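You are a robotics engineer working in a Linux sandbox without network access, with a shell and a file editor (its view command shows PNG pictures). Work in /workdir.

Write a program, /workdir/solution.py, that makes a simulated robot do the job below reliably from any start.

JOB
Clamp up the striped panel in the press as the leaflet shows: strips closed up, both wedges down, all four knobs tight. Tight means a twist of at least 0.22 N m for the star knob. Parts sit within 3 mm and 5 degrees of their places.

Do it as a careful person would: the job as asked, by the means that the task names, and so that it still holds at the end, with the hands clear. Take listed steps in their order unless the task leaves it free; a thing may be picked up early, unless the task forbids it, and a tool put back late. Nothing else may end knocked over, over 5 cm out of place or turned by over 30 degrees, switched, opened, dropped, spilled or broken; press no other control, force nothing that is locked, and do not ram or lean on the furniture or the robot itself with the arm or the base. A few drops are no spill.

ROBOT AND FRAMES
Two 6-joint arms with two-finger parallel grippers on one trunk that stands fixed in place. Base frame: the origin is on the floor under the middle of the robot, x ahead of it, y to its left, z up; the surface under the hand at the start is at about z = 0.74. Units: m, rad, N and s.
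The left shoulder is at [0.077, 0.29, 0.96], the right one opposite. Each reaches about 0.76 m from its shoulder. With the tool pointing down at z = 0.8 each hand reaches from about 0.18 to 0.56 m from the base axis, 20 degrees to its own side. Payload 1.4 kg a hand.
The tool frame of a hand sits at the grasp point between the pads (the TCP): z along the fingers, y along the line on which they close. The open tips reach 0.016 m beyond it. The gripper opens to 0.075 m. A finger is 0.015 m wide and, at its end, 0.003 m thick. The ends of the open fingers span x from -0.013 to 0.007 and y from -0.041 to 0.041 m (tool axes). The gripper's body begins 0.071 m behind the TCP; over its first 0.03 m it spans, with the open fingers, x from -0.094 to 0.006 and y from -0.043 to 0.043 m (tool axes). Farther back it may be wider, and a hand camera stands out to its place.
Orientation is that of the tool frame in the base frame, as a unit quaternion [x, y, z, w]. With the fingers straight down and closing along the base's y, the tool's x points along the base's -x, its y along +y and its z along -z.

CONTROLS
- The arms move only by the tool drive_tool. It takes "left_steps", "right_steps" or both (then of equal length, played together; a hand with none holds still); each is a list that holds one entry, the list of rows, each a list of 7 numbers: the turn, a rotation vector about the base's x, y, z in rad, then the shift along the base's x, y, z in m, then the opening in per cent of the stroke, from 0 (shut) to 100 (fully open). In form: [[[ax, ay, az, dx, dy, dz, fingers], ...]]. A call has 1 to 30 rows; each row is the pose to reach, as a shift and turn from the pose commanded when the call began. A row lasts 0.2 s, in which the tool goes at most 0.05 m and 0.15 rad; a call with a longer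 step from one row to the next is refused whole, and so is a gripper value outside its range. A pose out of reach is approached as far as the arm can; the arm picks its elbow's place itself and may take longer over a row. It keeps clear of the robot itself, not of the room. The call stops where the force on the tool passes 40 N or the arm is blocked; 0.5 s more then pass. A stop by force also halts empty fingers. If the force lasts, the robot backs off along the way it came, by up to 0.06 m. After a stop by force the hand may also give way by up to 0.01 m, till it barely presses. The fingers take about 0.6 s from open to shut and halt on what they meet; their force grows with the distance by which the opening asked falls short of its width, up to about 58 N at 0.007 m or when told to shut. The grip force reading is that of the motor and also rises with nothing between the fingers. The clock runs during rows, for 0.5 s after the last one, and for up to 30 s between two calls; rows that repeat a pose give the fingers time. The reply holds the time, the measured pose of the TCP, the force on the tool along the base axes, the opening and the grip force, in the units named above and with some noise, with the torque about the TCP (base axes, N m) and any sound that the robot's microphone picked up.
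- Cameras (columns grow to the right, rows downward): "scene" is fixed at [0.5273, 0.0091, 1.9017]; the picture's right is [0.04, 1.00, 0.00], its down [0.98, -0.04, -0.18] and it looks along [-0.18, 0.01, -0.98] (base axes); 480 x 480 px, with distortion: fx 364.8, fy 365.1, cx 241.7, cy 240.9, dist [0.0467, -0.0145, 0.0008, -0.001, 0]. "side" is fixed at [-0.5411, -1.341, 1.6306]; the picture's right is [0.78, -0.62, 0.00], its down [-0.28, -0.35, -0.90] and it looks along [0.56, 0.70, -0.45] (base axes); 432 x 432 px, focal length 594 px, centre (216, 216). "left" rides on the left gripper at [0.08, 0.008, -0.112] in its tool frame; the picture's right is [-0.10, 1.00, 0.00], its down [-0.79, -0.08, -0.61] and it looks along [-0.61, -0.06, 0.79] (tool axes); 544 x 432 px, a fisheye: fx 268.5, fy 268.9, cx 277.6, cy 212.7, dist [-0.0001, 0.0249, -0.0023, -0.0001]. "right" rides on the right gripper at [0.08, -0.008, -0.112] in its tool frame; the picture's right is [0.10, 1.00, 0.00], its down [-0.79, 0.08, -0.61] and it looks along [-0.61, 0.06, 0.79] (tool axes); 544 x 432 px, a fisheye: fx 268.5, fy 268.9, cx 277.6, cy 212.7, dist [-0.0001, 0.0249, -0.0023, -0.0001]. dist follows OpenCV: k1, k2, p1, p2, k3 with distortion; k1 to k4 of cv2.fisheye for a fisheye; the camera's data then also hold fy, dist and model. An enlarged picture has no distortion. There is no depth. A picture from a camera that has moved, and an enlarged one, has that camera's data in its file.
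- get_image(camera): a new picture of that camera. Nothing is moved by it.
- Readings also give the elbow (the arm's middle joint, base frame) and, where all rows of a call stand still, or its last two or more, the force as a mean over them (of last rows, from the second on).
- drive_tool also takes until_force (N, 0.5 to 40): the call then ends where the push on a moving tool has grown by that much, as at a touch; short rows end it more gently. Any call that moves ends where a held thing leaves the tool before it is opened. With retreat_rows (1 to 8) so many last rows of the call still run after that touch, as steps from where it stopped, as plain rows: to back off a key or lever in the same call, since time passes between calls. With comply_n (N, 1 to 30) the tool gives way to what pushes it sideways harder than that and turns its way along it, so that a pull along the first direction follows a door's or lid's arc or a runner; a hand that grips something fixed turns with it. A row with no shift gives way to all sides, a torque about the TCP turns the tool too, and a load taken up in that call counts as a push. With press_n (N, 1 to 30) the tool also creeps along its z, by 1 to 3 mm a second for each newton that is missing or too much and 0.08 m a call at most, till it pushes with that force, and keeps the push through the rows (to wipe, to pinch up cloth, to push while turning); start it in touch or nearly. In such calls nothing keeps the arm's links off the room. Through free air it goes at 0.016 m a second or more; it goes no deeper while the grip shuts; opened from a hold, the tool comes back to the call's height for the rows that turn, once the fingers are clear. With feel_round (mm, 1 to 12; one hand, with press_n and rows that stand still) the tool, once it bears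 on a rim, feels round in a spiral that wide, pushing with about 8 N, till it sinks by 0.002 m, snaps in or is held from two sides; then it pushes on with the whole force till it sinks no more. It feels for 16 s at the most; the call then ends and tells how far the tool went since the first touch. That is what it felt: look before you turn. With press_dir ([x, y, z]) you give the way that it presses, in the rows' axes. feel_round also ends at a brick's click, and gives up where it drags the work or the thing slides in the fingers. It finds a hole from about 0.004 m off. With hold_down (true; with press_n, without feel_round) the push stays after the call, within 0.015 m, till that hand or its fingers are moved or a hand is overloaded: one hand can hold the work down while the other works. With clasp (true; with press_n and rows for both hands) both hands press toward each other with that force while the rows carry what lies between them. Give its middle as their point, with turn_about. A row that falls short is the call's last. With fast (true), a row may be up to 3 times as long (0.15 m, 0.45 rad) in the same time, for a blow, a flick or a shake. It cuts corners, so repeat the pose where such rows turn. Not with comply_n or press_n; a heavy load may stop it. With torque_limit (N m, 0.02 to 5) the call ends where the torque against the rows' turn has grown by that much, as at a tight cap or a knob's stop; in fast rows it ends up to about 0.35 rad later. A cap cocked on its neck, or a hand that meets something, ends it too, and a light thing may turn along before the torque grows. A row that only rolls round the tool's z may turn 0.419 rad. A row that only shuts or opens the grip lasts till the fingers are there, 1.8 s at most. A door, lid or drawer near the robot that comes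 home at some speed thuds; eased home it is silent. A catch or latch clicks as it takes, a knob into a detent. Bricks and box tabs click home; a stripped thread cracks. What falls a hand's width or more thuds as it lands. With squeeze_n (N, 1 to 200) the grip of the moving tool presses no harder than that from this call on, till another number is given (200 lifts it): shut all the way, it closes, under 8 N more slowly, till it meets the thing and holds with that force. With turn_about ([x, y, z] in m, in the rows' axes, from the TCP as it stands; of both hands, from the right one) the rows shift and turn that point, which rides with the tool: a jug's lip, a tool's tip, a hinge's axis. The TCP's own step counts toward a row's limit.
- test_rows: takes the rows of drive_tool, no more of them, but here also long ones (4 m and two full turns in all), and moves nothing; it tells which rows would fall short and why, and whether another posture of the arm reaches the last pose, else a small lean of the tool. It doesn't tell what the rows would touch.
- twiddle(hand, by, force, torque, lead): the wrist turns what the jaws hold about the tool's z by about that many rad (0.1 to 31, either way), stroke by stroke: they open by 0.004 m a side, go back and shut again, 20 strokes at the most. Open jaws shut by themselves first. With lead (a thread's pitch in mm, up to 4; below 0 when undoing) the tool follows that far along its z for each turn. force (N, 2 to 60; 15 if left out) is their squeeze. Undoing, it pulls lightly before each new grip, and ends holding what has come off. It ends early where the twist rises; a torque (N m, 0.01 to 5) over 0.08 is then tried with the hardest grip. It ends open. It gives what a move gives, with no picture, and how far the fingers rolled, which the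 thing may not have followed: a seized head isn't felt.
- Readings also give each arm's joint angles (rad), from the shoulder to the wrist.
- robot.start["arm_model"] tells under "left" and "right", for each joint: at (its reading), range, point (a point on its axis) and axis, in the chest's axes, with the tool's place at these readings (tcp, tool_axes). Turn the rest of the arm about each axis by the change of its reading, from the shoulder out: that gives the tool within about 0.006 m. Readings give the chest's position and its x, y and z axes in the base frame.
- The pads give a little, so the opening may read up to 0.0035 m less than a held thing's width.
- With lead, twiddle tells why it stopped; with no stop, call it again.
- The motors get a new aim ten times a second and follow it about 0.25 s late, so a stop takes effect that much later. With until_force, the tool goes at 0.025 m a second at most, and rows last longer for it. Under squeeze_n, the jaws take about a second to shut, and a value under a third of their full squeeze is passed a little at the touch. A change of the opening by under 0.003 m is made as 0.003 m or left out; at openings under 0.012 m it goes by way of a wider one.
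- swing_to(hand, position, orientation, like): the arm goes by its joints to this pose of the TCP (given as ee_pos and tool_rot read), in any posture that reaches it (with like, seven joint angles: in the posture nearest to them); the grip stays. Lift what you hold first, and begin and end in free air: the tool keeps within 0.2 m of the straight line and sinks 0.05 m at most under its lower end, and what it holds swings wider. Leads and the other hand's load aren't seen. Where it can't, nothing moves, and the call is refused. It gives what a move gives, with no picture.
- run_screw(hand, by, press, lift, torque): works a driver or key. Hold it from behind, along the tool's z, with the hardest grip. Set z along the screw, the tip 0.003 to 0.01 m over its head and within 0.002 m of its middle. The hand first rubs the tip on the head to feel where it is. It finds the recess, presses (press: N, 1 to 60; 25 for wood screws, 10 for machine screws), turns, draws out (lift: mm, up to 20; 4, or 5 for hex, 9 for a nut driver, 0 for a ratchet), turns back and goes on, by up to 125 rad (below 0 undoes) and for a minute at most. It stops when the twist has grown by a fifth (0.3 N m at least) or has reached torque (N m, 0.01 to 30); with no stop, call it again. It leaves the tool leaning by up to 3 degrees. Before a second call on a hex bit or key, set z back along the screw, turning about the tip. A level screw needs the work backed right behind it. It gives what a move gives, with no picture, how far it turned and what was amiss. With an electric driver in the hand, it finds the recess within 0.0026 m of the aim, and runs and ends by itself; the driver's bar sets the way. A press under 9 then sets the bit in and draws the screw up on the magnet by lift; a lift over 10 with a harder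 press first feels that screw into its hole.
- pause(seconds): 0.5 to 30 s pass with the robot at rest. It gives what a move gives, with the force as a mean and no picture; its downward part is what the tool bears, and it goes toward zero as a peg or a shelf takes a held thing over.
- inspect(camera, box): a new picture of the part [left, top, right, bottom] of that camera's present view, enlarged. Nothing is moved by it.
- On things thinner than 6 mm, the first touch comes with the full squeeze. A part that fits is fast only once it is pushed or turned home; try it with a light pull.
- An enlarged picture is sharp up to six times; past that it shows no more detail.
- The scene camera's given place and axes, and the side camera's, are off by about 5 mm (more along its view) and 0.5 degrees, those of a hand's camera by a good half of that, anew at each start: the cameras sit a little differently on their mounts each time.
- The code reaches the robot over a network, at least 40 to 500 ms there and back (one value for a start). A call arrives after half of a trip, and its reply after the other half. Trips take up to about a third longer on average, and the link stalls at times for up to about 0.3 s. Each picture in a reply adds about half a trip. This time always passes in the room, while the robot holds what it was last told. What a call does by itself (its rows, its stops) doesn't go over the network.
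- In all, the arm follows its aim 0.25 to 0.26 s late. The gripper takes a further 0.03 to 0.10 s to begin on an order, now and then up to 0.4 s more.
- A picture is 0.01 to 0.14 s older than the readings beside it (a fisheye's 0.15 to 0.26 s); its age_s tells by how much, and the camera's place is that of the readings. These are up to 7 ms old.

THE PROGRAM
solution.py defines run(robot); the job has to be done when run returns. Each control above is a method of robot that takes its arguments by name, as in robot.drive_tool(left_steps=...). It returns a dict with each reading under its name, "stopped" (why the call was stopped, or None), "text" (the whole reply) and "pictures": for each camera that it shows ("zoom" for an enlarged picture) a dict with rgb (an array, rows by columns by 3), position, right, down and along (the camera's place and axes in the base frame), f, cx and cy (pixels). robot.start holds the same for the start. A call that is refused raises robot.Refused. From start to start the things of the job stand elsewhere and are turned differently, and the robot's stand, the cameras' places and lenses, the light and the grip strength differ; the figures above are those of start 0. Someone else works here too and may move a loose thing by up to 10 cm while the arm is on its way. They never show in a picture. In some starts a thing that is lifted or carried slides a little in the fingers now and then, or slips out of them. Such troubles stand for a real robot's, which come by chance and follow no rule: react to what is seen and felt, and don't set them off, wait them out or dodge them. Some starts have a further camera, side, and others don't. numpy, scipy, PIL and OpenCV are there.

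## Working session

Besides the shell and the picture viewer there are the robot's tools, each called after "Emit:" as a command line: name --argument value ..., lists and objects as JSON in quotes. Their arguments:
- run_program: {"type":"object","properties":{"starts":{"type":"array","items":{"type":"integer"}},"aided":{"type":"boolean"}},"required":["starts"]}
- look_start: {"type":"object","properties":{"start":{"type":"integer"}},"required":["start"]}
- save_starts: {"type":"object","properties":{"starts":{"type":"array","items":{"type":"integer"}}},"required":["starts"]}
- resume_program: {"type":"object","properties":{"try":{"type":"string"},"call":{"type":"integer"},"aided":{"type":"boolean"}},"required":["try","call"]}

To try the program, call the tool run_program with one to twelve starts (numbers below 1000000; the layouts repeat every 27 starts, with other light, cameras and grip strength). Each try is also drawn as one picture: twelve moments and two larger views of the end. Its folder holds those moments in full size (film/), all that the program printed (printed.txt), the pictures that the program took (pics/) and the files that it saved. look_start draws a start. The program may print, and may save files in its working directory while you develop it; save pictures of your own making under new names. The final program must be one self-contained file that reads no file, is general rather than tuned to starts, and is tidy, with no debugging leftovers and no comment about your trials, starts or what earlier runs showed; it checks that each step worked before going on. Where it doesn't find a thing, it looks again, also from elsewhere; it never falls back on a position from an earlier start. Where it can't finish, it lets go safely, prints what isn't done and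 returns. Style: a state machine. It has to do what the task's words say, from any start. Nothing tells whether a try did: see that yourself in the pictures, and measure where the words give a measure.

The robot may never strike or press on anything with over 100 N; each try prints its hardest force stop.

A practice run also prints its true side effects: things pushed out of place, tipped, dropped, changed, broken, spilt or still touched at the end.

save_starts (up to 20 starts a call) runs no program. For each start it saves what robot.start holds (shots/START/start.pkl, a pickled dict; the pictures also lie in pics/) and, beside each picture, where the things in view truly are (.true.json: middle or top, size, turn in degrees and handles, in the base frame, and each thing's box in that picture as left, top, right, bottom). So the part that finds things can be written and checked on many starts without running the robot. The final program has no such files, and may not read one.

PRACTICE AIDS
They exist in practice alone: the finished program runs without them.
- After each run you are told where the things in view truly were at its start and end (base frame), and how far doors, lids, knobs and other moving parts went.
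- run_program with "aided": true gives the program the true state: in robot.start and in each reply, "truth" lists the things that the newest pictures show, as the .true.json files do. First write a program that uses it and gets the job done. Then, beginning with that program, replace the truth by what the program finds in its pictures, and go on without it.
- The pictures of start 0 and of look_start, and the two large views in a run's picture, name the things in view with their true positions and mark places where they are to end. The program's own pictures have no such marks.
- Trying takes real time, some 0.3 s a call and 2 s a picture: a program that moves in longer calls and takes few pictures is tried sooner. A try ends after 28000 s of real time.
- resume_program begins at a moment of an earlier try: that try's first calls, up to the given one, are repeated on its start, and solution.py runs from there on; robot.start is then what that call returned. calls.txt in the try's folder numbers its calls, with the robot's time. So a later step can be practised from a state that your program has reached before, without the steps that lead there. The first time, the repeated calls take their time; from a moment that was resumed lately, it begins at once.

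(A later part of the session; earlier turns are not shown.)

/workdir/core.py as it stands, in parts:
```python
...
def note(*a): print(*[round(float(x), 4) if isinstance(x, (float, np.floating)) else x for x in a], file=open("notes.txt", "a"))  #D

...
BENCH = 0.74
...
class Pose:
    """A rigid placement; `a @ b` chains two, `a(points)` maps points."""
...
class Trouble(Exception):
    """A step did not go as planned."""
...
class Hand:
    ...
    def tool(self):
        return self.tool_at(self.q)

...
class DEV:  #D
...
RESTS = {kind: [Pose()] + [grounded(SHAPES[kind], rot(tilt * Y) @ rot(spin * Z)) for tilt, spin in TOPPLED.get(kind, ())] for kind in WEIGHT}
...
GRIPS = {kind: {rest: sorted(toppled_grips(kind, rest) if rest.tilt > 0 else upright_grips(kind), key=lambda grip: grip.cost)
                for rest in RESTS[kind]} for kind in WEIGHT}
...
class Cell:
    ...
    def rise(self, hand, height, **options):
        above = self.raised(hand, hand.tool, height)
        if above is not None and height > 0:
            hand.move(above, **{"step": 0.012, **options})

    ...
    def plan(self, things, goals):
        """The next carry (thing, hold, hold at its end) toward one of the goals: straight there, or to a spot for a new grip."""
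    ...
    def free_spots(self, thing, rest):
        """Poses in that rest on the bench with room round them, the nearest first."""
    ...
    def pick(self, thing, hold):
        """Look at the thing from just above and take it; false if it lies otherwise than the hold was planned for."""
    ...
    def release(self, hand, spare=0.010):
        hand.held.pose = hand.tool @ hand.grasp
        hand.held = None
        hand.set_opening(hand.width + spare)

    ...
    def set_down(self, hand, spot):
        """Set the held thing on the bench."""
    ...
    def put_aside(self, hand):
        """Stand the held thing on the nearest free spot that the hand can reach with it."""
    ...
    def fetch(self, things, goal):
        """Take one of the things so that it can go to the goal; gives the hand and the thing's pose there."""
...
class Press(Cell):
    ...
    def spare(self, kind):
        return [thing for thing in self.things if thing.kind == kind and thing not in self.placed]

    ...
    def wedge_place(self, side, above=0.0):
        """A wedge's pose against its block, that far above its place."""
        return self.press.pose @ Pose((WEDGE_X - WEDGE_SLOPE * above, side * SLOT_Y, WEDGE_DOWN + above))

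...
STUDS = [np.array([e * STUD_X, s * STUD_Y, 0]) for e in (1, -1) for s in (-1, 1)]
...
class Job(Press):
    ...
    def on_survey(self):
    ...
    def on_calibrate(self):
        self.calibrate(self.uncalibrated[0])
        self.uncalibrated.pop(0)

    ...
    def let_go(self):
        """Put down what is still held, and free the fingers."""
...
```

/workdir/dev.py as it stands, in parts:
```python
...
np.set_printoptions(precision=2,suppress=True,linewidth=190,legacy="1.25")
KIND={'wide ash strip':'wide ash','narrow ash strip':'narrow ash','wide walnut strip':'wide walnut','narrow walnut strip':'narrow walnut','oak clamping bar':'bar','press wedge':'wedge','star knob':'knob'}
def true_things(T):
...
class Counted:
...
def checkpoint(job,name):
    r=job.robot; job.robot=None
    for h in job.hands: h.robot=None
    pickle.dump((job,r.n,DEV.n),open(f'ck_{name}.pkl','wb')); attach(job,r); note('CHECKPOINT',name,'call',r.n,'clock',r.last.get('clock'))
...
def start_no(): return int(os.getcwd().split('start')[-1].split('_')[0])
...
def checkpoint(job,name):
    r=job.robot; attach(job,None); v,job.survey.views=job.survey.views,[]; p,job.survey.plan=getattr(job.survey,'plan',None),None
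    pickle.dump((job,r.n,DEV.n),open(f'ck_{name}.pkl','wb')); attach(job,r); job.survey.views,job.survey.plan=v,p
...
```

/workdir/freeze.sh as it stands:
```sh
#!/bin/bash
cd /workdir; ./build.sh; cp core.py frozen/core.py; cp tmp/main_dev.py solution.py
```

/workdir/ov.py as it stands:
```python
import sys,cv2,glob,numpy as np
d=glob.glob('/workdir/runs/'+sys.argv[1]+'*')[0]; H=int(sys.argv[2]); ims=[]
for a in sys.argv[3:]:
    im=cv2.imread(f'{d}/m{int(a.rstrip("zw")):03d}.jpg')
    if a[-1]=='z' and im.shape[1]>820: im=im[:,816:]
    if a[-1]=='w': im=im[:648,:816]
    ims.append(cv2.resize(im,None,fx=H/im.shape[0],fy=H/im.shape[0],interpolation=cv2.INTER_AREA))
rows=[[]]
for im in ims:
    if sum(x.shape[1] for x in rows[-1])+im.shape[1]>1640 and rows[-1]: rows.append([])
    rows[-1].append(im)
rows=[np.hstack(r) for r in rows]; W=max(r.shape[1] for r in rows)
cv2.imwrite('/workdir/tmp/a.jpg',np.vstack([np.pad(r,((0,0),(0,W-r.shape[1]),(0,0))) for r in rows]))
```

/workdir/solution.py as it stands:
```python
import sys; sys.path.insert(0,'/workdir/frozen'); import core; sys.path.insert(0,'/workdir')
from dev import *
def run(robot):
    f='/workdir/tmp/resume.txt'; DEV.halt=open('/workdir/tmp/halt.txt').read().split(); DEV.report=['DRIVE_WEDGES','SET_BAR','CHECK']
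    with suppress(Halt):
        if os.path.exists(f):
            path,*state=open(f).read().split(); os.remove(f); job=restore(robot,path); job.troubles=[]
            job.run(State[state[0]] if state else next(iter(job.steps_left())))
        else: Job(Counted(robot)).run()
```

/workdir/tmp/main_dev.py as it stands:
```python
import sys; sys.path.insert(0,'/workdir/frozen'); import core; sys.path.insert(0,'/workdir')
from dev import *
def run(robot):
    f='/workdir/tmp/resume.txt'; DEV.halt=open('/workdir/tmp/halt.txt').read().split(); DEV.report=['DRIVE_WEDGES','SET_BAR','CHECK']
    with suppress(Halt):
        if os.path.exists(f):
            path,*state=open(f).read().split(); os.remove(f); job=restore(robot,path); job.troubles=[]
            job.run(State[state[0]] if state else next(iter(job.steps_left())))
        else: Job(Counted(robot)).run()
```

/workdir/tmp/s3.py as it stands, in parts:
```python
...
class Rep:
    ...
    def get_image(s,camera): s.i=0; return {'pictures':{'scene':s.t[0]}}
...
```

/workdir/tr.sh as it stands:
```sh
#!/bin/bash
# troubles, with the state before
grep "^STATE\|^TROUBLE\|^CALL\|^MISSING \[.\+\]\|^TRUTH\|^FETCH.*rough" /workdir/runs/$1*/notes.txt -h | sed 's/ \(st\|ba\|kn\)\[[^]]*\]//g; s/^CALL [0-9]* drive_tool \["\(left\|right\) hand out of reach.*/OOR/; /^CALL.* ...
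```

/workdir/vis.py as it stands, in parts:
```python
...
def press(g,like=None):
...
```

```bash
cd /workdir; cat > tmp/exp_top.py <<'E'
def attempt(job,f):
    for i in range(4):
        try: return f()
        except Trouble as e:
            note('TROUBLE',e)
            with suppress(Trouble): job.let_go()
            job.on_survey()
def tru(job,kind,near):
    T=job.robot.get_image(camera='scene')['truth']; name={'wedge':'press wedge','knob':'star knob'}[kind]
    t=min([t for t in T if t['name']==name],key=lambda t:np.linalg.norm(np.subtract(t['centre'],near)))
    note('TRUTH',{k:v for k,v in t.items() if k not in('name','box')})
def topple(robot,tests):
    job=Job(Counted(robot)); job.on_survey(); job.on_calibrate(); job.on_calibrate(); last={}
    for kind,path in tests:
        note('STATE',f'{kind}{path}'.replace(' ',''),job.robot.n)
        goal=job.wedge_place(-1,.03) if kind=='wedge' else job.press.pose@Pose(STUDS[2]+.1*Z)
        def near(p): return min(job.spare(kind),key=lambda t:np.linalg.norm(t.place-p))
        at=[last.get(kind,np.array([.4,-.3,.74]))]
        for k in path:
            def go():
                t=near(at[0])
                if isinstance(k,float):
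                    hand,_=job.fetch([t],goal); job.rise(hand,k-.025); job.release(hand,.03); job.rise(hand,.03); at[0]=t.pose.p*[1,1,0]+BENCH*Z; t.sighted=False; return
                G=GRIPS[kind][t.rest]; old=[g.rough for g in G]
                if t.toppled:
                    for g in G: g.rough=not(g.lean in(-.6,-.45,.99,.93,1.11) and g.cost<9)
                try:
                    goals=list(job.free_spots(type('T',(),dict(kind='wide ash',rest=Pose(),pose=t.pose,shape=t.shape)),RESTS[kind][k]))[::3]
                    for _ in range(4):
                        c=job.plan([t],goals)
                        if c is None: raise Trouble('noplan')
                        _,hold,end=c
                        if job.pick(t,hold):
                            job.set_down(hold.hand,end.pose@end.tool@hold.tool.inv); at[0]=t.place
                            if end.pose in goals: break
                finally:
                    for g,o in zip(G,old): g.rough=o
            attempt(job,go)
        job.on_survey(); tru(job,kind,at[0]); checkpoint(job,job.robot.n)
        t=near(at[0]); note('TRUTH seen',t.place,RESTS[kind].index(t.rest),getattr(t,'quality',0),job.robot.n)
        def back():
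            hand,_=job.fetch([near(at[0])],goal); t=hand.held; job.put_aside(hand); at[0]=t.place
        attempt(job,back); job.on_survey(); tru(job,kind,at[0]); last[kind]=at[0]
E
cat > tmp/main_exp.py <<'E'
import sys; sys.path.insert(0,'/workdir/frozen'); import core; sys.path.insert(0,'/workdir')
from dev import *
exec(open('/workdir/tmp/exp_top.py').read())
def run(robot):
    s=start_no(); DEV.halt=[]; DEV.report=['DRIVE_WEDGES','SET_BAR','CHECK']
    if s==210: return topple(robot,[('wedge',[.03]),('wedge',[.06]),('wedge',[1]),('wedge',[3]),('wedge',[2]),('wedge',[1,5])])
    if s==202: return topple(robot,[('knob',[.03]),('knob',[.06]),('knob',[1]),('knob',[2]),('knob',[2,3])])
    Job(Counted(robot)).run()
E
./freeze.sh; cp tmp/main_exp.py solution.py
```

```text
(no output)
```

Emit:
run_program --starts '[200,203,205,210,202]' --aided true

```text
start 200: the program ran to its end; ended at 2827 s after 1299 calls; force stops 0; side effects: none; picture: runs/049_start200/film.png
truly, at the start (base frame, m): wide ash strip middle [0.42, 0.4, 0.749], turned 5.0 degrees; narrow walnut strip middle [0.479, 0.49, 0.749], turned 176.0 degrees; narrow ash strip middle [0.48, -0.098, 0.749], turned 2.0 degrees; wide walnut strip middle [0.444, -0.168, 0.749], turned -1.0 degrees; narrow ash strip middle [0.457, 0.338, 0.749], turned -2.0 degrees; narrow walnut strip middle [0.473, 0.268, 0.749], turned -2.0 degrees; wide ash strip middle [0.472, 0.542, 0.749], turned -175.0 degrees; press wedge middle [0.33, -0.01, 0.763], turned -38.0 degrees; oak clamping bar middle [0.435, -0.247, 0.75], turned -88.0 degrees; press wedge middle [0.535, -0.412, 0.763], turned 163.0 degrees; oak clamping bar middle [0.484, -0.3, 0.75], turned -87.0 degrees; star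 knob middle [0.407, -0.36, 0.751], turned 177.0 degrees; star knob middle [0.472, -0.371, 0.751], turned 87.0 degrees; star knob middle [0.728, -0.321, 0.751], turned -49.0 degrees; star knob middle [0.804, -0.228, 0.751], turned -115.0 degrees; model divider middle [0.395, -0.523, 0.8], turned -90.0 degrees
truly, at the end (base frame, m): wide ash strip middle [0.605, 0.079, 0.781], turned -90.0 degrees; narrow walnut strip middle [0.477, 0.081, 0.781], turned 90.0 degrees; narrow ash strip middle [0.5, 0.079, 0.781], turned 90.0 degrees; wide walnut strip middle [0.527, 0.08, 0.781], turned 90.0 degrees; narrow ash strip middle [0.554, 0.08, 0.781], turned -90.0 degrees; narrow walnut strip middle [0.577, 0.08, 0.781], turned -90.0 degrees; wide ash strip middle [0.449, 0.08, 0.781], turned 90.0 degrees; press wedge middle [0.417, -0.02, 0.783], turned -90.0 degrees; oak clamping bar middle [0.516, 0.135, 0.8], turned -90.0 degrees; press wedge middle [0.417, 0.179, 0.784], turned -90.0 degrees; oak clamping bar middle [0.516, 0.025, 0.8], turned -90.0 degrees; star knob middle [0.636, 0.135, 0.821], turned 160.0 degrees; star knob middle [0.394, 0.025, 0.821], turned 101.0 degrees; star knob middle [0.636, 0.025, 0.821], turned -115.0 degrees; star knob middle [0.394, 0.135, 0.821], turned 176.0 degrees; model divider middle [0.395, -0.523, 0.8], turned -90.0 degrees
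done: strips closed up, both wedges down, all four knobs tight

start 203: the program ran to its end; ended at 3649 s after 1785 calls; force stops 0; side effects: none; picture: runs/049_start203/film.png
truly, at the start (base frame, m): wide ash strip middle [0.478, 0.408, 0.749], turned 5.0 degrees; narrow walnut strip middle [0.54, 0.559, 0.749], turned 165.0 degrees; narrow ash strip middle [0.49, -0.111, 0.749], turned -3.0 degrees; wide walnut strip middle [0.525, -0.171, 0.749], turned -1.0 degrees; narrow ash strip middle [0.536, 0.341, 0.749], turned -2.0 degrees; narrow walnut strip middle [0.506, 0.27, 0.749], turned 9.0 degrees; wide ash strip middle [0.489, 0.517, 0.749], turned 174.0 degrees; press wedge middle [0.723, 0.006, 0.763], turned 40.0 degrees; oak clamping bar middle [0.513, -0.247, 0.75], turned -89.0 degrees; press wedge middle [0.456, -0.343, 0.763], turned -49.0 degrees; oak clamping bar middle [0.535, -0.294, 0.75], turned -90.0 degrees; star knob middle [0.377, -0.344, 0.751], turned -177.0 degrees; star knob middle [0.362, -0.174, 0.751], turned 63.0 degrees; star knob middle [0.777, -0.217, 0.751], turned 130.0 degrees; star knob middle [0.411, -0.398, 0.751], turned -89.0 degrees; model divider middle [0.445, -0.523, 0.8], turned -90.0 degrees
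truly, at the end (base frame, m): wide ash strip middle [0.655, 0.08, 0.781], turned -90.0 degrees; narrow walnut strip middle [0.527, 0.08, 0.781], turned 90.0 degrees; narrow ash strip middle [0.55, 0.08, 0.781], turned -90.0 degrees; wide walnut strip middle [0.577, 0.08, 0.781], turned 90.0 degrees; narrow ash strip middle [0.604, 0.081, 0.781], turned -90.0 degrees; narrow walnut strip middle [0.627, 0.08, 0.781], turned -90.0 degrees; wide ash strip middle [0.499, 0.079, 0.781], turned 90.0 degrees; press wedge middle [0.467, 0.181, 0.782], turned -90.0 degrees; oak clamping bar middle [0.565, 0.136, 0.8], turned -90.0 degrees; press wedge middle [0.467, -0.02, 0.783], turned -90.0 degrees; oak clamping bar middle [0.566, 0.026, 0.8], turned -90.0 degrees; star knob middle [0.686, 0.135, 0.821], turned 171.0 degrees; star knob middle [0.686, 0.025, 0.821], turned -26.0 degrees; star knob middle [0.444, 0.135, 0.821], turned 77.0 degrees; star knob middle [0.444, 0.025, 0.821], turned -27.0 degrees; model divider middle [0.445, -0.523, 0.8], turned -90.0 degrees
done: strips closed up, both wedges down, all four knobs tight

start 205: the program ran to its end; ended at 1252 s after 962 calls; force stops 0; side effects: none; picture: runs/049_start205/film.png
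truly, at the start (base frame, m): wide ash strip middle [0.534, 0.246, 0.749], turned 1.0 degrees; narrow walnut strip middle [0.635, 0.323, 0.749], turned 177.0 degrees; narrow ash strip middle [0.561, -0.282, 0.749], turned -3.0 degrees; wide walnut strip middle [0.507, -0.338, 0.749], turned 1.0 degrees; narrow ash strip middle [0.508, 0.189, 0.749], turned -3.0 degrees; narrow walnut strip middle [0.623, 0.115, 0.749], turned -175.0 degrees; wide ash strip middle [0.48, 0.398, 0.749], turned 180.0 degrees; press wedge middle [0.75, -0.149, 0.763], turned 171.0 degrees; oak clamping bar middle [0.578, -0.397, 0.75], turned -91.0 degrees; press wedge middle [0.395, -0.141, 0.763], turned 83.0 degrees; oak clamping bar middle [0.551, -0.461, 0.75], turned -93.0 degrees; star knob middle [0.705, -0.594, 0.751], turned 164.0 degrees; star knob middle [0.36, -0.244, 0.751], turned 104.0 degrees; star knob middle [0.45, -0.591, 0.751], turned 45.0 degrees; star knob middle [0.619, -0.553, 0.751], turned -5.0 degrees; model divider middle [0.445, -0.673, 0.8], turned -90.0 degrees
truly, at the end (base frame, m): wide ash strip middle [0.655, -0.071, 0.781], turned -90.0 degrees; narrow walnut strip middle [0.627, -0.07, 0.781], turned 90.0 degrees; narrow ash strip middle [0.604, -0.07, 0.781], turned 90.0 degrees; wide walnut strip middle [0.577, -0.07, 0.781], turned 90.0 degrees; narrow ash strip middle [0.55, -0.07, 0.781], turned -90.0 degrees; narrow walnut strip middle [0.527, -0.069, 0.781], turned 90.0 degrees; wide ash strip middle [0.499, -0.069, 0.781], turned 90.0 degrees; press wedge middle [0.472, -0.25, 0.763], turned -1.0 degrees; oak clamping bar middle [0.578, -0.397, 0.75], turned -91.0 degrees; press wedge middle [0.468, -0.171, 0.775], turned -90.0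 degrees; oak clamping bar middle [0.551, -0.461, 0.75], turned -93.0 degrees; star knob middle [0.705, -0.594, 0.751], turned 164.0 degrees; star knob middle [0.36, -0.244, 0.751], turned 104.0 degrees; star knob middle [0.45, -0.591, 0.751], turned 45.0 degrees; star knob middle [0.619, -0.553, 0.751], turned -5.0 degrees
not done: setting the wedges, pushing the wedges down, laying the bars, putting on the knobs, tightening the knobs, the last check (a wedge does not enter its slot)

start 210: the program ran to its end; ended at 1491 s after 846 calls; force stops 0; side effects: none; picture: runs/049_start210/film.png
truly, at the start (base frame, m): wide ash strip middle [0.409, 0.36, 0.749], turned 4.0 degrees; narrow walnut strip middle [0.394, 0.502, 0.749], turned -179.0 degrees; narrow ash strip middle [0.394, -0.166, 0.749], turned 1.0 degrees; wide walnut strip middle [0.44, -0.483, 0.749], turned -9.0 degrees; narrow ash strip middle [0.384, 0.297, 0.749], turned -2.0 degrees; narrow walnut strip middle [0.36, 0.23, 0.749], turned -6.0 degrees; wide ash strip middle [0.44, 0.444, 0.749], turned -178.0 degrees; press wedge middle [0.661, -0.312, 0.763], turned -98.0 degrees; oak clamping bar middle [0.39, -0.283, 0.75], turned -90.0 degrees; press wedge middle [0.609, -0.104, 0.763], turned 67.0 degrees; oak clamping bar middle [0.429, -0.329, 0.75], turned 90.0 degrees; star knob middle [0.251, -0.374, 0.751], turned -174.0 degrees; star knob middle [0.236, 0.037, 0.751], turned 164.0 degrees; star knob middle [0.531, -0.226, 0.751], turned 149.0 degrees; star knob middle [0.249, -0.499, 0.751], turned -109.0 degrees; model divider middle [0.295, -0.573, 0.8], turned -90.0 degrees
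truly, at the end (base frame, m): wide ash strip middle [0.409, 0.36, 0.749], turned 4.0 degrees; narrow walnut strip middle [0.394, 0.502, 0.749], turned -179.0 degrees; narrow ash strip middle [0.394, -0.166, 0.749], turned 1.0 degrees; wide walnut strip middle [0.44, -0.483, 0.749], turned -9.0 degrees; narrow ash strip middle [0.384, 0.297, 0.749], turned -2.0 degrees; narrow walnut strip middle [0.36, 0.23, 0.749], turned -6.0 degrees; wide ash strip middle [0.44, 0.444, 0.749], turned -178.0 degrees; press wedge middle [0.62, -0.298, 0.755], turned -68.0 degrees; oak clamping bar middle [0.39, -0.283, 0.75], turned -90.0 degrees; press wedge middle [0.609, -0.104, 0.763], turned 67.0 degrees; oak clamping bar middle [0.429, -0.329, 0.75], turned 90.0 degrees; star knob middle [0.251, -0.374, 0.751], turned -174.0 degrees; star knob middle [0.236, 0.037, 0.751], turned 164.0 degrees; star knob middle [0.531, -0.226, 0.751], turned 149.0 degrees; star knob middle [0.249, -0.499, 0.751], turned -109.0 degrees; model divider middle [0.295, -0.573, 0.8], turned -90.0 degrees

start 202: the program ran to its end; ended at 752 s after 544 calls; force stops 0; side effects: none; picture: runs/049_start202/film.png
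truly, at the start (base frame, m): wide ash strip middle [0.41, 0.301, 0.749], turned 2.0 degrees; narrow walnut strip middle [0.33, 0.38, 0.749], turned -178.0 degrees; narrow ash strip middle [0.38, -0.198, 0.749], turned -1.0 degrees; wide walnut strip middle [0.36, -0.268, 0.749], turned -6.0 degrees; narrow ash strip middle [0.467, 0.234, 0.749], turned 2.0 degrees; narrow walnut strip middle [0.453, 0.182, 0.749], turned 2.0 degrees; wide ash strip middle [0.377, 0.433, 0.749], turned 179.0 degrees; press wedge middle [0.58, -0.119, 0.763], turned -168.0 degrees; oak clamping bar middle [0.371, -0.334, 0.75], turned -89.0 degrees; press wedge middle [0.573, -0.217, 0.763], turned 90.0 degrees; oak clamping bar middle [0.424, -0.426, 0.75], turned -91.0 degrees; star knob middle [0.516, -0.486, 0.751], turned 46.0 degrees; star knob middle [0.713, -0.306, 0.751], turned -115.0 degrees; star knob middle [0.332, -0.477, 0.751], turned 79.0 degrees; star knob middle [0.45, -0.499, 0.751], turned 60.0 degrees
truly, at the end (base frame, m): wide ash strip middle [0.41, 0.301, 0.749], turned 2.0 degrees; narrow walnut strip middle [0.33, 0.38, 0.749], turned -178.0 degrees; narrow ash strip middle [0.38, -0.198, 0.749], turned -1.0 degrees; wide walnut strip middle [0.36, -0.268, 0.749], turned -6.0 degrees; narrow ash strip middle [0.467, 0.234, 0.749], turned 2.0 degrees; narrow walnut strip middle [0.453, 0.182, 0.749], turned 2.0 degrees; wide ash strip middle [0.377, 0.433, 0.749], turned 179.0 degrees; press wedge middle [0.58, -0.119, 0.763], turned -168.0 degrees; oak clamping bar middle [0.371, -0.334, 0.75], turned -89.0 degrees; press wedge middle [0.573, -0.217, 0.763], turned 90.0 degrees; oak clamping bar middle [0.424, -0.426, 0.75], turned -91.0 degrees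; star knob middle [0.516, -0.486, 0.751], turned 46.0 degrees; star knob middle [0.713, -0.306, 0.751], turned -115.0 degrees; star knob middle [0.621, -0.401, 0.758], turned 180.0 degrees; star knob middle [0.45, -0.499, 0.751], turned 60.0 degrees; model divider middle [0.295, -0.623, 0.8], turned -90.0 degrees
```

```bash
cd /workdir; for s in 200 203 205 210 202; do echo "== $s"; ./tr.sh 049_start$s 200 | grep -v "OOR"; ./tr.sh 049_start$s | grep -c OOR; done; grep -A12 "^DRAW" runs/049_start20[03]/notes.txt -h | cut -c1-150
```

```text
== 200
DRIVE_WEDGES 354: TRUTH  we[-99,-100,52] we[-100,99,59]
SET_BAR 444: TRUTH  we[-98,-100,44] we[-98,99,45]
SET_BAR 475: TRUTH  we[-98,-100,44] we[-98,99,45]
CHECK 1278: TRUTH  we[-98,-100,43] we[-98,99,44]
5
== 203
2 SET_WEDGE 310: rough wedge 1.15
SET_WEDGE 310: TROUBLE a wedge has been moved
SET_WEDGE 345: rough wedge 1.15
SET_WEDGE 345: TROUBLE no way to bring a wedge to its place
SET_WEDGE 374: rough wedge 1.15
SET_WEDGE 374: TROUBLE no way to bring a wedge to its place
SET_WEDGE 403: rough wedge 1.15
SET_WEDGE 403: TROUBLE no way to bring a wedge to its place
2 SET_WEDGE 432: rough wedge 1.15
SET_WEDGE 432: TROUBLE a wedge does not enter its slot
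DRIVE_WEDGES 645: TRUTH  we[-98,101,44] we[-99,-100,54]
SET_BAR 696: TRUTH  we[-98,101,43] we[-98,-100,44]
SET_BAR 723: TRUTH  we[-98,101,43] we[-98,-100,44]
START_KNOB 853: TROUBLE the knob is not where it was expected
CHECK 1765: TRUTH  we[-98,101,42] we[-98,-100,43]
2
== 205
LAY_STRIP 112: TROUBLE a narrow ash has been moved
SET_WEDGE 311: TROUBLE the wedge is not where it was expected
SET_WEDGE 362: rough wedge 1.11
SET_WEDGE 362: TROUBLE a wedge does not enter its slot
SET_WEDGE 511: TROUBLE a wedge does not enter its slot
SET_WEDGE 624: TROUBLE a wedge does not enter its slot
SET_WEDGE 743: TROUBLE a wedge does not enter its slot
SET_WEDGE 854: TROUBLE a wedge does not enter its slot
0
== 210
wedge[0.03] 37: TROUBLE the wedge is not where it was expected
wedge[0.03] 37: TRUTH {'centre': [0.631, -0.377, 0.763], 'size': [0.03, 0.027, 0.046], 'yaw': -98.0, 'tilt': 0, 'foot_top_z': [0.74, 0.786]}
wedge[0.03] 37: TRUTH seen [ 0.63 -0.38  0.74] 0 1.9139 79
wedge[0.03] 37: TRUTH {'centre': [0.617, -0.35, 0.763], 'size': [0.03, 0.027, 0.046], 'yaw': -90.0, 'tilt': 0, 'foot_top_z': [0.74, 0.786]}
wedge[0.06] 111: TRUTH {'centre': [0.62, -0.298, 0.755], 'size': [0.03, 0.027, 0.046], 'yaw': -68.0, 'tilt': 90, 'foot_top_z': [0.74, 0.77]}
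wedge[0.06] 111: TRUTH seen [ 0.62 -0.29  0.74] 0 1.2524 137
4 wedge[0.06] 111: TROUBLE no way to bring a wedge to its place
wedge[0.06] 111: TRUTH {'centre': [0.62, -0.298, 0.755], 'size': [0.03, 0.027, 0.046], 'yaw': -68.0, 'tilt': 90, 'foot_top_z': [0.74, 0.77]}
4 wedge[1] 214: TROUBLE noplan
wedge[1] 214: TRUTH {'centre': [0.62, -0.298, 0.755], 'size': [0.03, 0.027, 0.046], 'yaw': -68.0, 'tilt': 90, 'foot_top_z': [0.74, 0.77]}
wedge[1] 214: TRUTH seen [ 0.62 -0.29  0.74] 0 1.2266 290
4 wedge[1] 214: TROUBLE no way to bring a wedge to its place
wedge[1] 214: TRUTH {'centre': [0.62, -0.298, 0.755], 'size': [0.03, 0.027, 0.046], 'yaw': -68.0, 'tilt': 90, 'foot_top_z': [0.74, 0.77]}
4 wedge[3] 364: TROUBLE noplan
wedge[3] 364: TRUTH {'centre': [0.62, -0.298, 0.755], 'size': [0.03, 0.027, 0.046], 'yaw': -68.0, 'tilt': 90, 'foot_top_z': [0.74, 0.77]}
wedge[3] 364: TRUTH seen [ 0.62 -0.29  0.74] 0 1.2639 438
4 wedge[3] 364: TROUBLE no way to bring a wedge to its place
wedge[3] 364: TRUTH {'centre': [0.62, -0.298, 0.755], 'size': [0.03, 0.027, 0.046], 'yaw': -68.0, 'tilt': 90, 'foot_top_z': [0.74, 0.77]}
4 wedge[2] 512: TROUBLE noplan
wedge[2] 512: TRUTH {'centre': [0.62, -0.298, 0.755], 'size': [0.03, 0.027, 0.046], 'yaw': -68.0, 'tilt': 90, 'foot_top_z': [0.74, 0.77]}
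wedge[2] 512: TRUTH seen [ 0.62 -0.29  0.74] 0 1.2312 591
4 wedge[2] 512: TROUBLE no way to bring a wedge to its place
wedge[2] 512: TRUTH {'centre': [0.62, -0.298, 0.755], 'size': [0.03, 0.027, 0.046], 'yaw': -68.0, 'tilt': 90, 'foot_top_z': [0.74, 0.77]}
8 wedge[1,5] 664: TROUBLE noplan
wedge[1,5] 664: TRUTH {'centre': [0.62, -0.298, 0.755], 'size': [0.03, 0.027, 0.046], 'yaw': -68.0, 'tilt': 90, 'foot_top_z': [0.74, 0.77]}
wedge[1,5] 664: TRUTH seen [ 0.62 -0.29  0.74] 0 1.211 773
4 wedge[1,5] 664: TROUBLE no way to bring a wedge to its place
wedge[1,5] 664: TRUTH {'centre': [0.62, -0.298, 0.755], 'size': [0.03, 0.027, 0.046], 'yaw': -68.0, 'tilt': 90, 'foot_top_z': [0.74, 0.77]}
0
== 202
knob[0.03] 35: TRUTH {'centre': [0.33, -0.477, 0.751], 'size': [0.035, 0.035, 0.022], 'yaw': 72.0, 'tilt': 0, 'foot_top_z': [0.74, 0.762]}
knob[0.03] 35: TRUTH seen [ 0.33 -0.48  0.74] 0 1.6546 62
knob[0.03] 35: TRUTH {'centre': [0.569, -0.302, 0.751], 'size': [0.035, 0.035, 0.022], 'yaw': 90.0, 'tilt': 0, 'foot_top_z': [0.74, 0.762]}
knob[0.06] 95: TROUBLE the knob is not where it was expected
knob[0.06] 95: TRUTH {'centre': [0.583, -0.38, 0.751], 'size': [0.035, 0.035, 0.022], 'yaw': 89.0, 'tilt': 0, 'foot_top_z': [0.74, 0.762]}
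knob[0.06] 95: TRUTH seen [ 0.58 -0.38  0.74] 0 1.6003 143
knob[0.06] 95: TRUTH {'centre': [0.573, -0.35, 0.751], 'size': [0.035, 0.035, 0.022], 'yaw': 89.0, 'tilt': 0, 'foot_top_z': [0.74, 0.762]}
knob[1] 173: TRUTH {'centre': [0.621, -0.305, 0.754], 'size': [0.035, 0.035, 0.022], 'yaw': 160.0, 'tilt': 45, 'foot_top_z': [0.73, 0.778]}
knob[1] 173: TRUTH seen [ 0.62 -0.3   0.74] 0 1.4283 203
knob[1] 173: TROUBLE the right arm cannot reach
knob[1] 173: TRUTH {'centre': [0.562, -0.303, 0.751], 'size': [0.035, 0.035, 0.022], 'yaw': 153.0, 'tilt': 0, 'foot_top_z': [0.74, 0.762]}
knob[2] 265: TRUTH {'centre': [0.621, -0.401, 0.758], 'size': [0.035, 0.035, 0.022], 'yaw': 180.0, 'tilt': 90, 'foot_top_z': [0.737, 0.779]}
knob[2] 265: TRUTH seen [ 0.62 -0.4   0.74] 2 1.6646 319
4 knob[2] 265: TROUBLE no way to bring a knob to its place
knob[2] 265: TRUTH {'centre': [0.621, -0.401, 0.758], 'size': [0.035, 0.035, 0.022], 'yaw': 180.0, 'tilt': 90, 'foot_top_z': [0.737, 0.779]}
8 knob[2,3] 392: TROUBLE noplan
knob[2,3] 392: TRUTH {'centre': [0.621, -0.401, 0.758], 'size': [0.035, 0.035, 0.022], 'yaw': 180.0, 'tilt': 90, 'foot_top_z': [0.737, 0.779]}
knob[2,3] 392: TRUTH seen [ 0.62 -0.4   0.74] 2 1.6894 474
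4 knob[2,3] 392: TROUBLE no way to bring a knob to its place
knob[2,3] 392: TRUTH {'centre': [0.621, -0.401, 0.758], 'size': [0.035, 0.035, 0.022], 'yaw': 180.0, 'tilt': 90, 'foot_top_z': [0.737, 0.779]}
0
DRAW (0, 1.2, 1.5707963267948966) [ 0.01  1.39  1.07 -0.64  1.46  1.56]
move right 19 dq [ 0.24 -1.27  0.43 -2.31 -0.74  1.07] dp [0.27 0.29 1.22] F [-5.3 -0.7  2.6] [-0.06  0.07 -0.07] w 0.0228
look right agree 0.8305 cam [ 0.25  0.16  0.9  -0.09 -0.95  0.38] [('knob', 118, 0.83, 0.5)]
  pic 127
move right 5 dq [-0.49 -5.08  6.77 -6.33  2.96  1.7 ] dp [ 0.   -0.8   2.02] F [-0.6  0.  -0.5] [-0.03 -0.09  0.07] w 0.0228
look right agree 0.7931 cam [-0.02  0.09  0.19 -0.1  -0.12  0.1 ] [('knob', 116, 0.79, 0.4)]
  pic 128
move right 2 dq [ 0.43 -1.86  4.64 -4.19 -2.65 -0.38] dp [-0.66  0.72  0.32] F [-6.9  1.2  3.7] [ 0.    0.   -0.05] w 0.0228
move right 5 dq [-2.12  1.08 -7.33  5.24 -2.27 -1.68] dp [ 1.07 -1.1   1.17] F [-7.7  0.1  3.5] [ 0.01 -0.09  0.01] w 0.0228
pinched 0.0129 [-1.18  1.94  0.72]
look right agree 0.2828 cam [-0.58 -0.97 -0.23 -0.52 -0.5  -0.42] [('knob', 99, 0.28, 0.14)]
  pic 129
move right 9 dq [  0.6   15.8   -3.65 -32.78  -1.49   3.11] dp [ 0.68  0.63 -1.07] F [3.9 1.3 0.2] [0.   0.08 0.  ] w 0.0129
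--
DRAW (0, 1.2, 1.5707963267948966) [ 0.03  1.4   1.08 -0.53  1.49  1.58]
move right 19 dq [-0.24 -1.93 -2.16  5.31  2.32  2.22] dp [ 0.66 -0.51  0.99] F [-4.6  0.5  3.2] [-0.03  0.07  0.  ] w 0.023
look right agree 0.7586 cam [-0.05  0.01 -0.36  0.08  0.35 -0.05] [('knob', 116, 0.76, 0.42)]
  pic 152
move right 5 dq [-1.59 -5.79  0.5   6.58 -5.95  1.15] dp [ 0.19 -0.1   2.36] F [-4.6  0.6  3. ] [ 0.01 -0.06 -0.02] w 0.023
look right agree 0.75 cam [ 0.   -0.02 -0.26  0.07  0.13 -0.05] [('knob', 120, 0.75, 0.36)]
  pic 153
move right 2 dq [-1.62 -0.98 -8.35  7.83 -4.02  0.07] dp [ 1.55 -0.4   2.38] F [-5.9 -0.4  3.3] [0.03 0.04 0.01] w 0.023
move right 5 dq [-0.36 -0.5   1.28 -3.34  6.35 -0.33] dp [ 0.48 -1.26  0.38] F [ 0.6 -0.3  0. ] [-0.05 -0.02  0.07] w 0.023
pinched 0.0126 [-1.01  7.5   1.28]
look right agree 0.0354 cam [-0.08 -0.22 -0.   -0.13 -0.09 -0.1 ] [('knob', 113, 0.04, 0.01)]
  pic 154
move right 9 dq [  2.84   9.61 -11.42 -18.53   1.4    6.46] dp [2.96 1.65 2.54] F [ 1.7 -0.4  1.1] [-0.01  0.11 -0.05] w 0.0126
```

```bash
cd /workdir; awk '/^STATE SET_WEDGE 511/{p=1} /^STATE RECOVER/{if(p)exit} p' runs/049_start205/notes.txt | grep "FETCH\|miss\|wedge in\|grasp\|pic\|gripped" | cut -c1-110 | awk '{printf "%s | ", $0} NR%4==0{print ""}' | head -16; grep "^strip 6" runs/049_start205/notes.txt | tail -2;  python ov.py 049_start200 330 127z 129z 130z 131z; cp tmp/a.jpg tmp/b.jpg; python ov.py 049_start203 330 153z 154z 155z 156z; python -c "
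import cv2,numpy as np
a,b=cv2.imread('tmp/b.jpg'),cv2.imread('tmp/a.jpg'); cv2.imwrite('tmp/b.jpg',np.vstack([a[:,:1320],b[:,:1320]]))"
```

```text
FETCH wedge right lean 0.15  cost 0 0 [ 0.47 -0.25  0.74] 0.0 direct |   pic 94 | pick wedge seen off [-0.23  0.45  0.    0.    0.   -0.52] 0.97 | gripped wedge 0.0288 0.03 off [-0.33  0.34  0.59] | 
  pic 95 |   grasp change [ 0.47  0.15 -1.99 -4.43 -6.93 -0.6 ] |   pic 96 |   grasp change [-0.16  0.04  0.44 -0.77  1.43 -0.08] | 
  pic 97 |   grasp change [ -0.87   0.28   0.33  -6.13 -18.5   -0.83] |   wedge miss [1.23 0.43 0.  ] [-4.72 -5.63 16.12 -1.97] |   pic 98 | 
  grasp change [-0.06  0.09  0.06 -2.28 -2.11 -1.48] |   wedge miss [-0.76  0.21  0.  ] [-4.95 -0.67  2.82 -0.2 ] |   pic 99 |   grasp change [ 0.    0.01 -0.03 -0.72 -0.87 -1.34] | 
  wedge in [-99.78 -99.85  58.5 ] |   pic 100 |   grasp change [ 0.    0.   -0.04 -0.4  -1.09 -0.98] |   wedge miss [-0.14 -1.59  0.  ] [-5.11  2.38  1.81 -0.73] | 
  pic 101 |   grasp change [-0.01 -0.01  0.05  0.58  0.78 -0.71] |   wedge miss [1.01 2.18 0.  ] [-4.95 -1.67  5.59 -2.57] |   pic 102 | 
  grasp change [ 0.01 -0.02 -0.03  0.08 -0.82 -0.58] |   wedge miss [ 1.12 -1.08  0.  ] [-5.05  0.37  6.82 -4.2 ] |   pic 103 |   grasp change [-0.01  0.01  0.01  0.05  0.27 -0.19] | 
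  wedge in [ -97.88 -100.89   58.42] |   pic 104 |   grasp change [ 0.02  0.02 -0.06 -0.38 -0.77 -0.41] |   wedge miss [-2.43 -0.07  0.  ] [-5.24  2.37 -4.44 -2.99] | 
  pic 105 |   grasp change [-0.03 -0.02  0.06  0.26  0.2  -0.35] |   wedge miss [1.07 0.28 0.  ] [-5.04 -3.07  5.62 -0.4 ] |   pic 106 | 
  grasp change [-0.01 -0.01  0.    0.09 -0.11 -0.21] |   wedge in [-97.89 -99.7   58.41] |   pic 107 |   grasp change [ 0.02 -0.01 -0.06 -0.03 -0.62 -0.32] | 
  wedge miss [-0.54 -0.86  0.  ] [-5.21  3.44  0.64  0.48] |   pic 108 |   grasp change [-0.01  0.    0.01  0.01  0.04 -0.02] |   wedge in [ -99.25 -100.58   58.54] | 
  pic 109 |   grasp change [-0.02 -0.    0.03  0.39  0.36  0.01] |   wedge miss [0.38 0.18 0.  ] [-5.05  1.92  0.58 -0.33] |   pic 110 | 
  grasp change [-0.02  0.    0.04  0.08  0.07 -0.03] |   wedge in [-98.56 -99.66  58.44] |   pic 111 |   grasp change [-0.    0.01  0.01 -0.01  0.31  0.07] | 
  wedge miss [-0.27  0.43  0.  ] [-5.02 -0.61  0.95 -4.41] |   pic 112 |   grasp change [-0.   -0.01 -0.    0.24 -0.09 -0.14] |   wedge in [-99.13 -99.57  58.45] | 
strip 6 short 0.0 slack [0.72 0.7 ] [-0.   -0.1   0.34  0.46  0.68  0.61]
strip 6 short 0.7121 slack [0.63 0.83] [0.55 0.21 0.61 0.54 0.81 0.64]
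```

View /workdir/tmp/b.jpg

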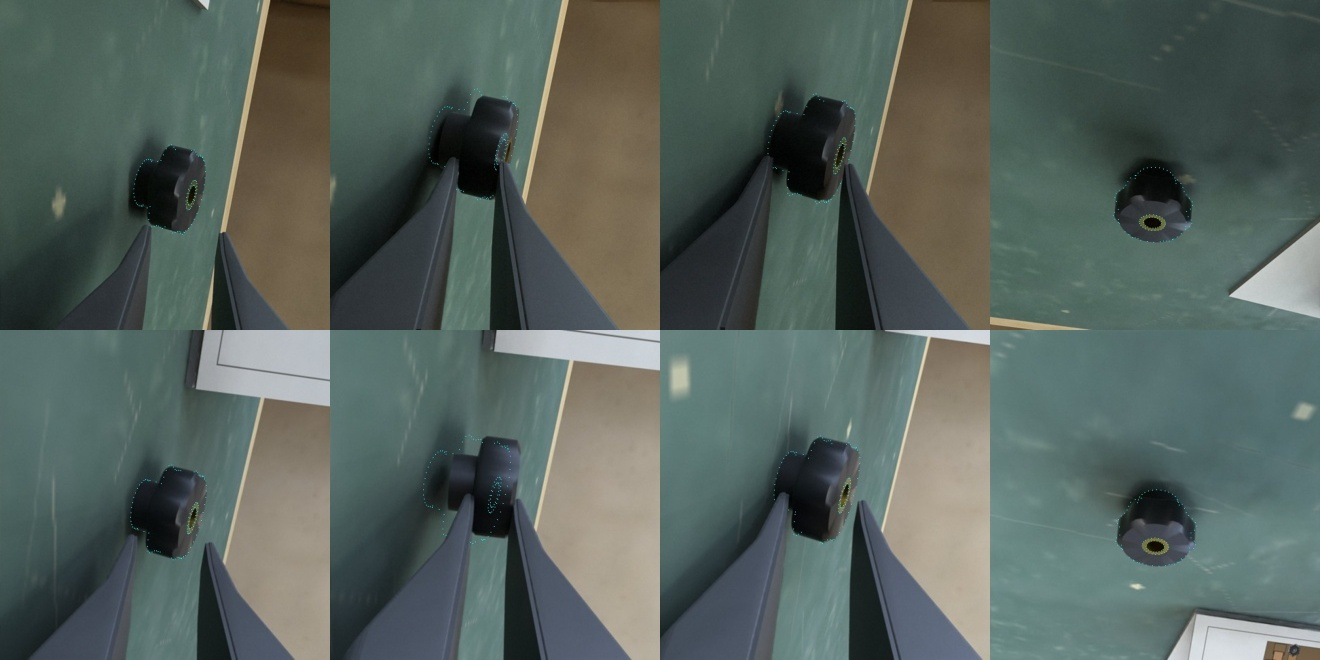

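```bash
cd /workdir; grep "^strip [456]" runs/049_start205/notes.txt | cut -c1-120; awk '/^STATE SET_WEDGE 311/{p=1} /^STATE RECOVER/{if(p)exit} p' runs/049_start205/notes.txt | grep "FETCH\|miss\|wedge in\|pic\|gripped\|SITS\|retry\|TROU\|^look" | sed "s/cam .*\('wedge'[^)]*\).*/\1/" | cut -c1-110 | awk '{printf "%s | ", $0} NR%3==0{print ""}' | head -16; echo; grep "wedge in" runs/049_start205/notes.txt | cut -c12- | tr '\n' ' ' | cut -c1-400; echo;  grep -h "^strip 6" runs/04[89]*/notes.txt | cut -c1-50 | awk '{printf "%s | ", $0} NR%4==0{print ""}'; grep -h "TRUTH" runs/048*/notes.txt | sed 's/ \(st\|ba\|kn\)\[[^]]*\]//g' | awk '{printf "%s %s | ", $2,$3} NR%4==0{print ""}'
```

```text
strip 4 short 5.8039 slack [6.78 6.65] [6.14 6.12 6.38 6.5 ]
strip 4 short 6.7121 slack [6.81 6.79] [6.79 6.47 6.67 6.69]
strip 5 short 3.8912 slack [5.57 5.33] [4.35 4.26 4.44 4.83 5.07]
strip 5 short 2.8329 slack [4.18 4.38] [3.37 3.04 3.25 3.66 3.9 ]
strip 5 short 4.2834 slack [4.57 4.58] [3.85 3.58 3.94 4.09 4.18]
strip 6 short 0.0 slack [0.72 0.7 ] [-0.   -0.1   0.34  0.46  0.68  0.61]
strip 6 short 0.7121 slack [0.63 0.83] [0.55 0.21 0.61 0.54 0.81 0.64]
FETCH wedge right lean 0.15  cost 0 1.5473 [ 0.39 -0.14  0.74] 0.0 direct | look right agree 0.7323 'wedge', 109, 0.87, 0.68 |   pic 61 | 
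pick wedge seen off [ -0.17   2.9    0.     0.     0.   -18.76] 0.77 | gripped wedge 0.0259 0.027 off [-0.28 -0.12  0.67] | look right agree 0.9455 'wedge', 90, 0.86, 0.24 | 
  pic 62 | look right agree 0.8944 'wedge', 90, 0.72, 0.11 |   pic 63 | 
look right agree 0.9068 'wedge', 90, 0.71, 0.06 |   pic 64 |   wedge miss [-0.25  0.84 -0.  ] [ 0.18 -2.45 -2.27  1.51] | 
look right agree 0.9002 'wedge', 90, 0.71, 0.06 |   pic 65 |   wedge miss [0.45 0.24 0.  ] [-0.73 -1.04  3.09  0.79] | 
look right agree 0.9129 'wedge', 90, 0.8, 0.23 |   pic 66 |   wedge in [-99.09 -99.79  40.77] | 
  retry wedge 0.3158 0.0551 | look right agree 0.8344 'wedge', 95, 0.32, 0.06 |   pic 67 | 
TROUBLE the wedge is not where it was expected | 
[-99.09 -99.79  40.77] [ -99.48 -100.48   61.38] [-99.45 -99.9   60.41] [-99.33 -99.69  59.2 ] [ -98.91 -100.88   58.73] [-98.79 -99.81  58.52] [ -98.05 -100.87   58.57] [-99.41 -99.53  58.57] [ -98.98 -100.8    58.6 ] [-99.78 -99.85  58.5 ] [ -97.88 -100.89   58.42] [-97.89 -99.7   58.41] [ -99.25 -100.58   58.54] [-98.56 -99.66  58.44] [-99.13 -99.57  58.45] [ -99.98 -100.62   58.52] [-98.22 -99

strip 6 short 1.3916 slack [2.53 1.96] [1.95 1.5   | strip 6 short 2.2431 slack [2.89 1.76] [2.29 1.85  | strip 6 short 2.5477 slack [3.41 3.4 ] [3.02 2.29  | strip 6 short 2.4736 slack [2.96 3.  ] [2.79 2.12  | 
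strip 6 short 2.9775 slack [2.86 3.08] [3.09 2.31  | strip 6 short 2.7454 slack [3.59 2.93] [2.75 2.46  | strip 6 short 1.6547 slack [2.54 2.63] [1.65 1.69  | strip 6 short 2.5874 slack [2.58 2.53] [2.21 2.09  | 
strip 6 short 1.6382 slack [2.25 2.16] [1.55 1.62  | strip 6 short 2.2036 slack [2.29 2.27] [2.05 2.06  | strip 6 short 1.1429 slack [1.91 1.58] [1.5  0.97  | strip 6 short 1.7489 slack [2.26 1.79] [1.83 1.35  | 
strip 6 short 1.2219 slack [2.72 2.66] [1.45 1.21  | strip 6 short 2.6898 slack [2.89 2.71] [2.04 1.59  | strip 6 short 2.0162 slack [2.8  2.94] [2.15 2.02  | strip 6 short 2.8672 slack [2.68 3.16] [2.6  2.48  | 
strip 6 short 2.4632 slack [4.05 2.16] [2.49 2.5   | strip 6 short 1.5556 slack [3.58 1.88] [1.9  1.93  | strip 6 short 0.9819 slack [2.58 1.46] [1.26 1.21  | strip 6 short 2.016 slack [2.66 1.71] [1.8  1.76 1 | 
strip 6 short 0.0 slack [0.72 0.7 ] [-0.   -0.1    | strip 6 short 0.7121 slack [0.63 0.83] [0.55 0.21  | we[-98,99,45] we[-100,-99,55] | we[-98,-99,45] we[-98,99,43] | we[-98,-99,45] we[-98,99,43] | we[-98,-99,44] we[-98,99,42] | 
we[-98,-100,47] we[-100,101,57] | we[-98,100,45] we[-98,-100,45] | we[-98,100,45] we[-98,-100,45] | we[-98,100,44] we[-98,-100,44] | 
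we[-99,101,53] we[-99,-100,52] | we[-98,101,45] we[-98,-100,44] | we[-98,101,45] we[-98,-100,44] | we[-98,101,45] we[-98,-100,43] | 
we[-98,100,48] we[-99,-101,49] | we[-98,-101,44] we[-98,99,45] | we[-98,-101,44] we[-98,99,45] | we[-98,-101,44] we[-98,99,45] | 
we[-98,-101,44] we[-98,99,44] | we[-98,-100,47] we[-98,100,48] | we[-98,-100,45] we[-98,99,46] | we[-98,-100,45] we[-98,99,46] | 
we[-98,-100,44] we[-98,99,44] | we[-99,-101,51] we[-100,102,55] | we[-98,-101,45] we[-98,102,46] | we[-98,-101,45] we[-98,102,46] | 
we[-98,-101,44] we[-98,102,45] | 
```

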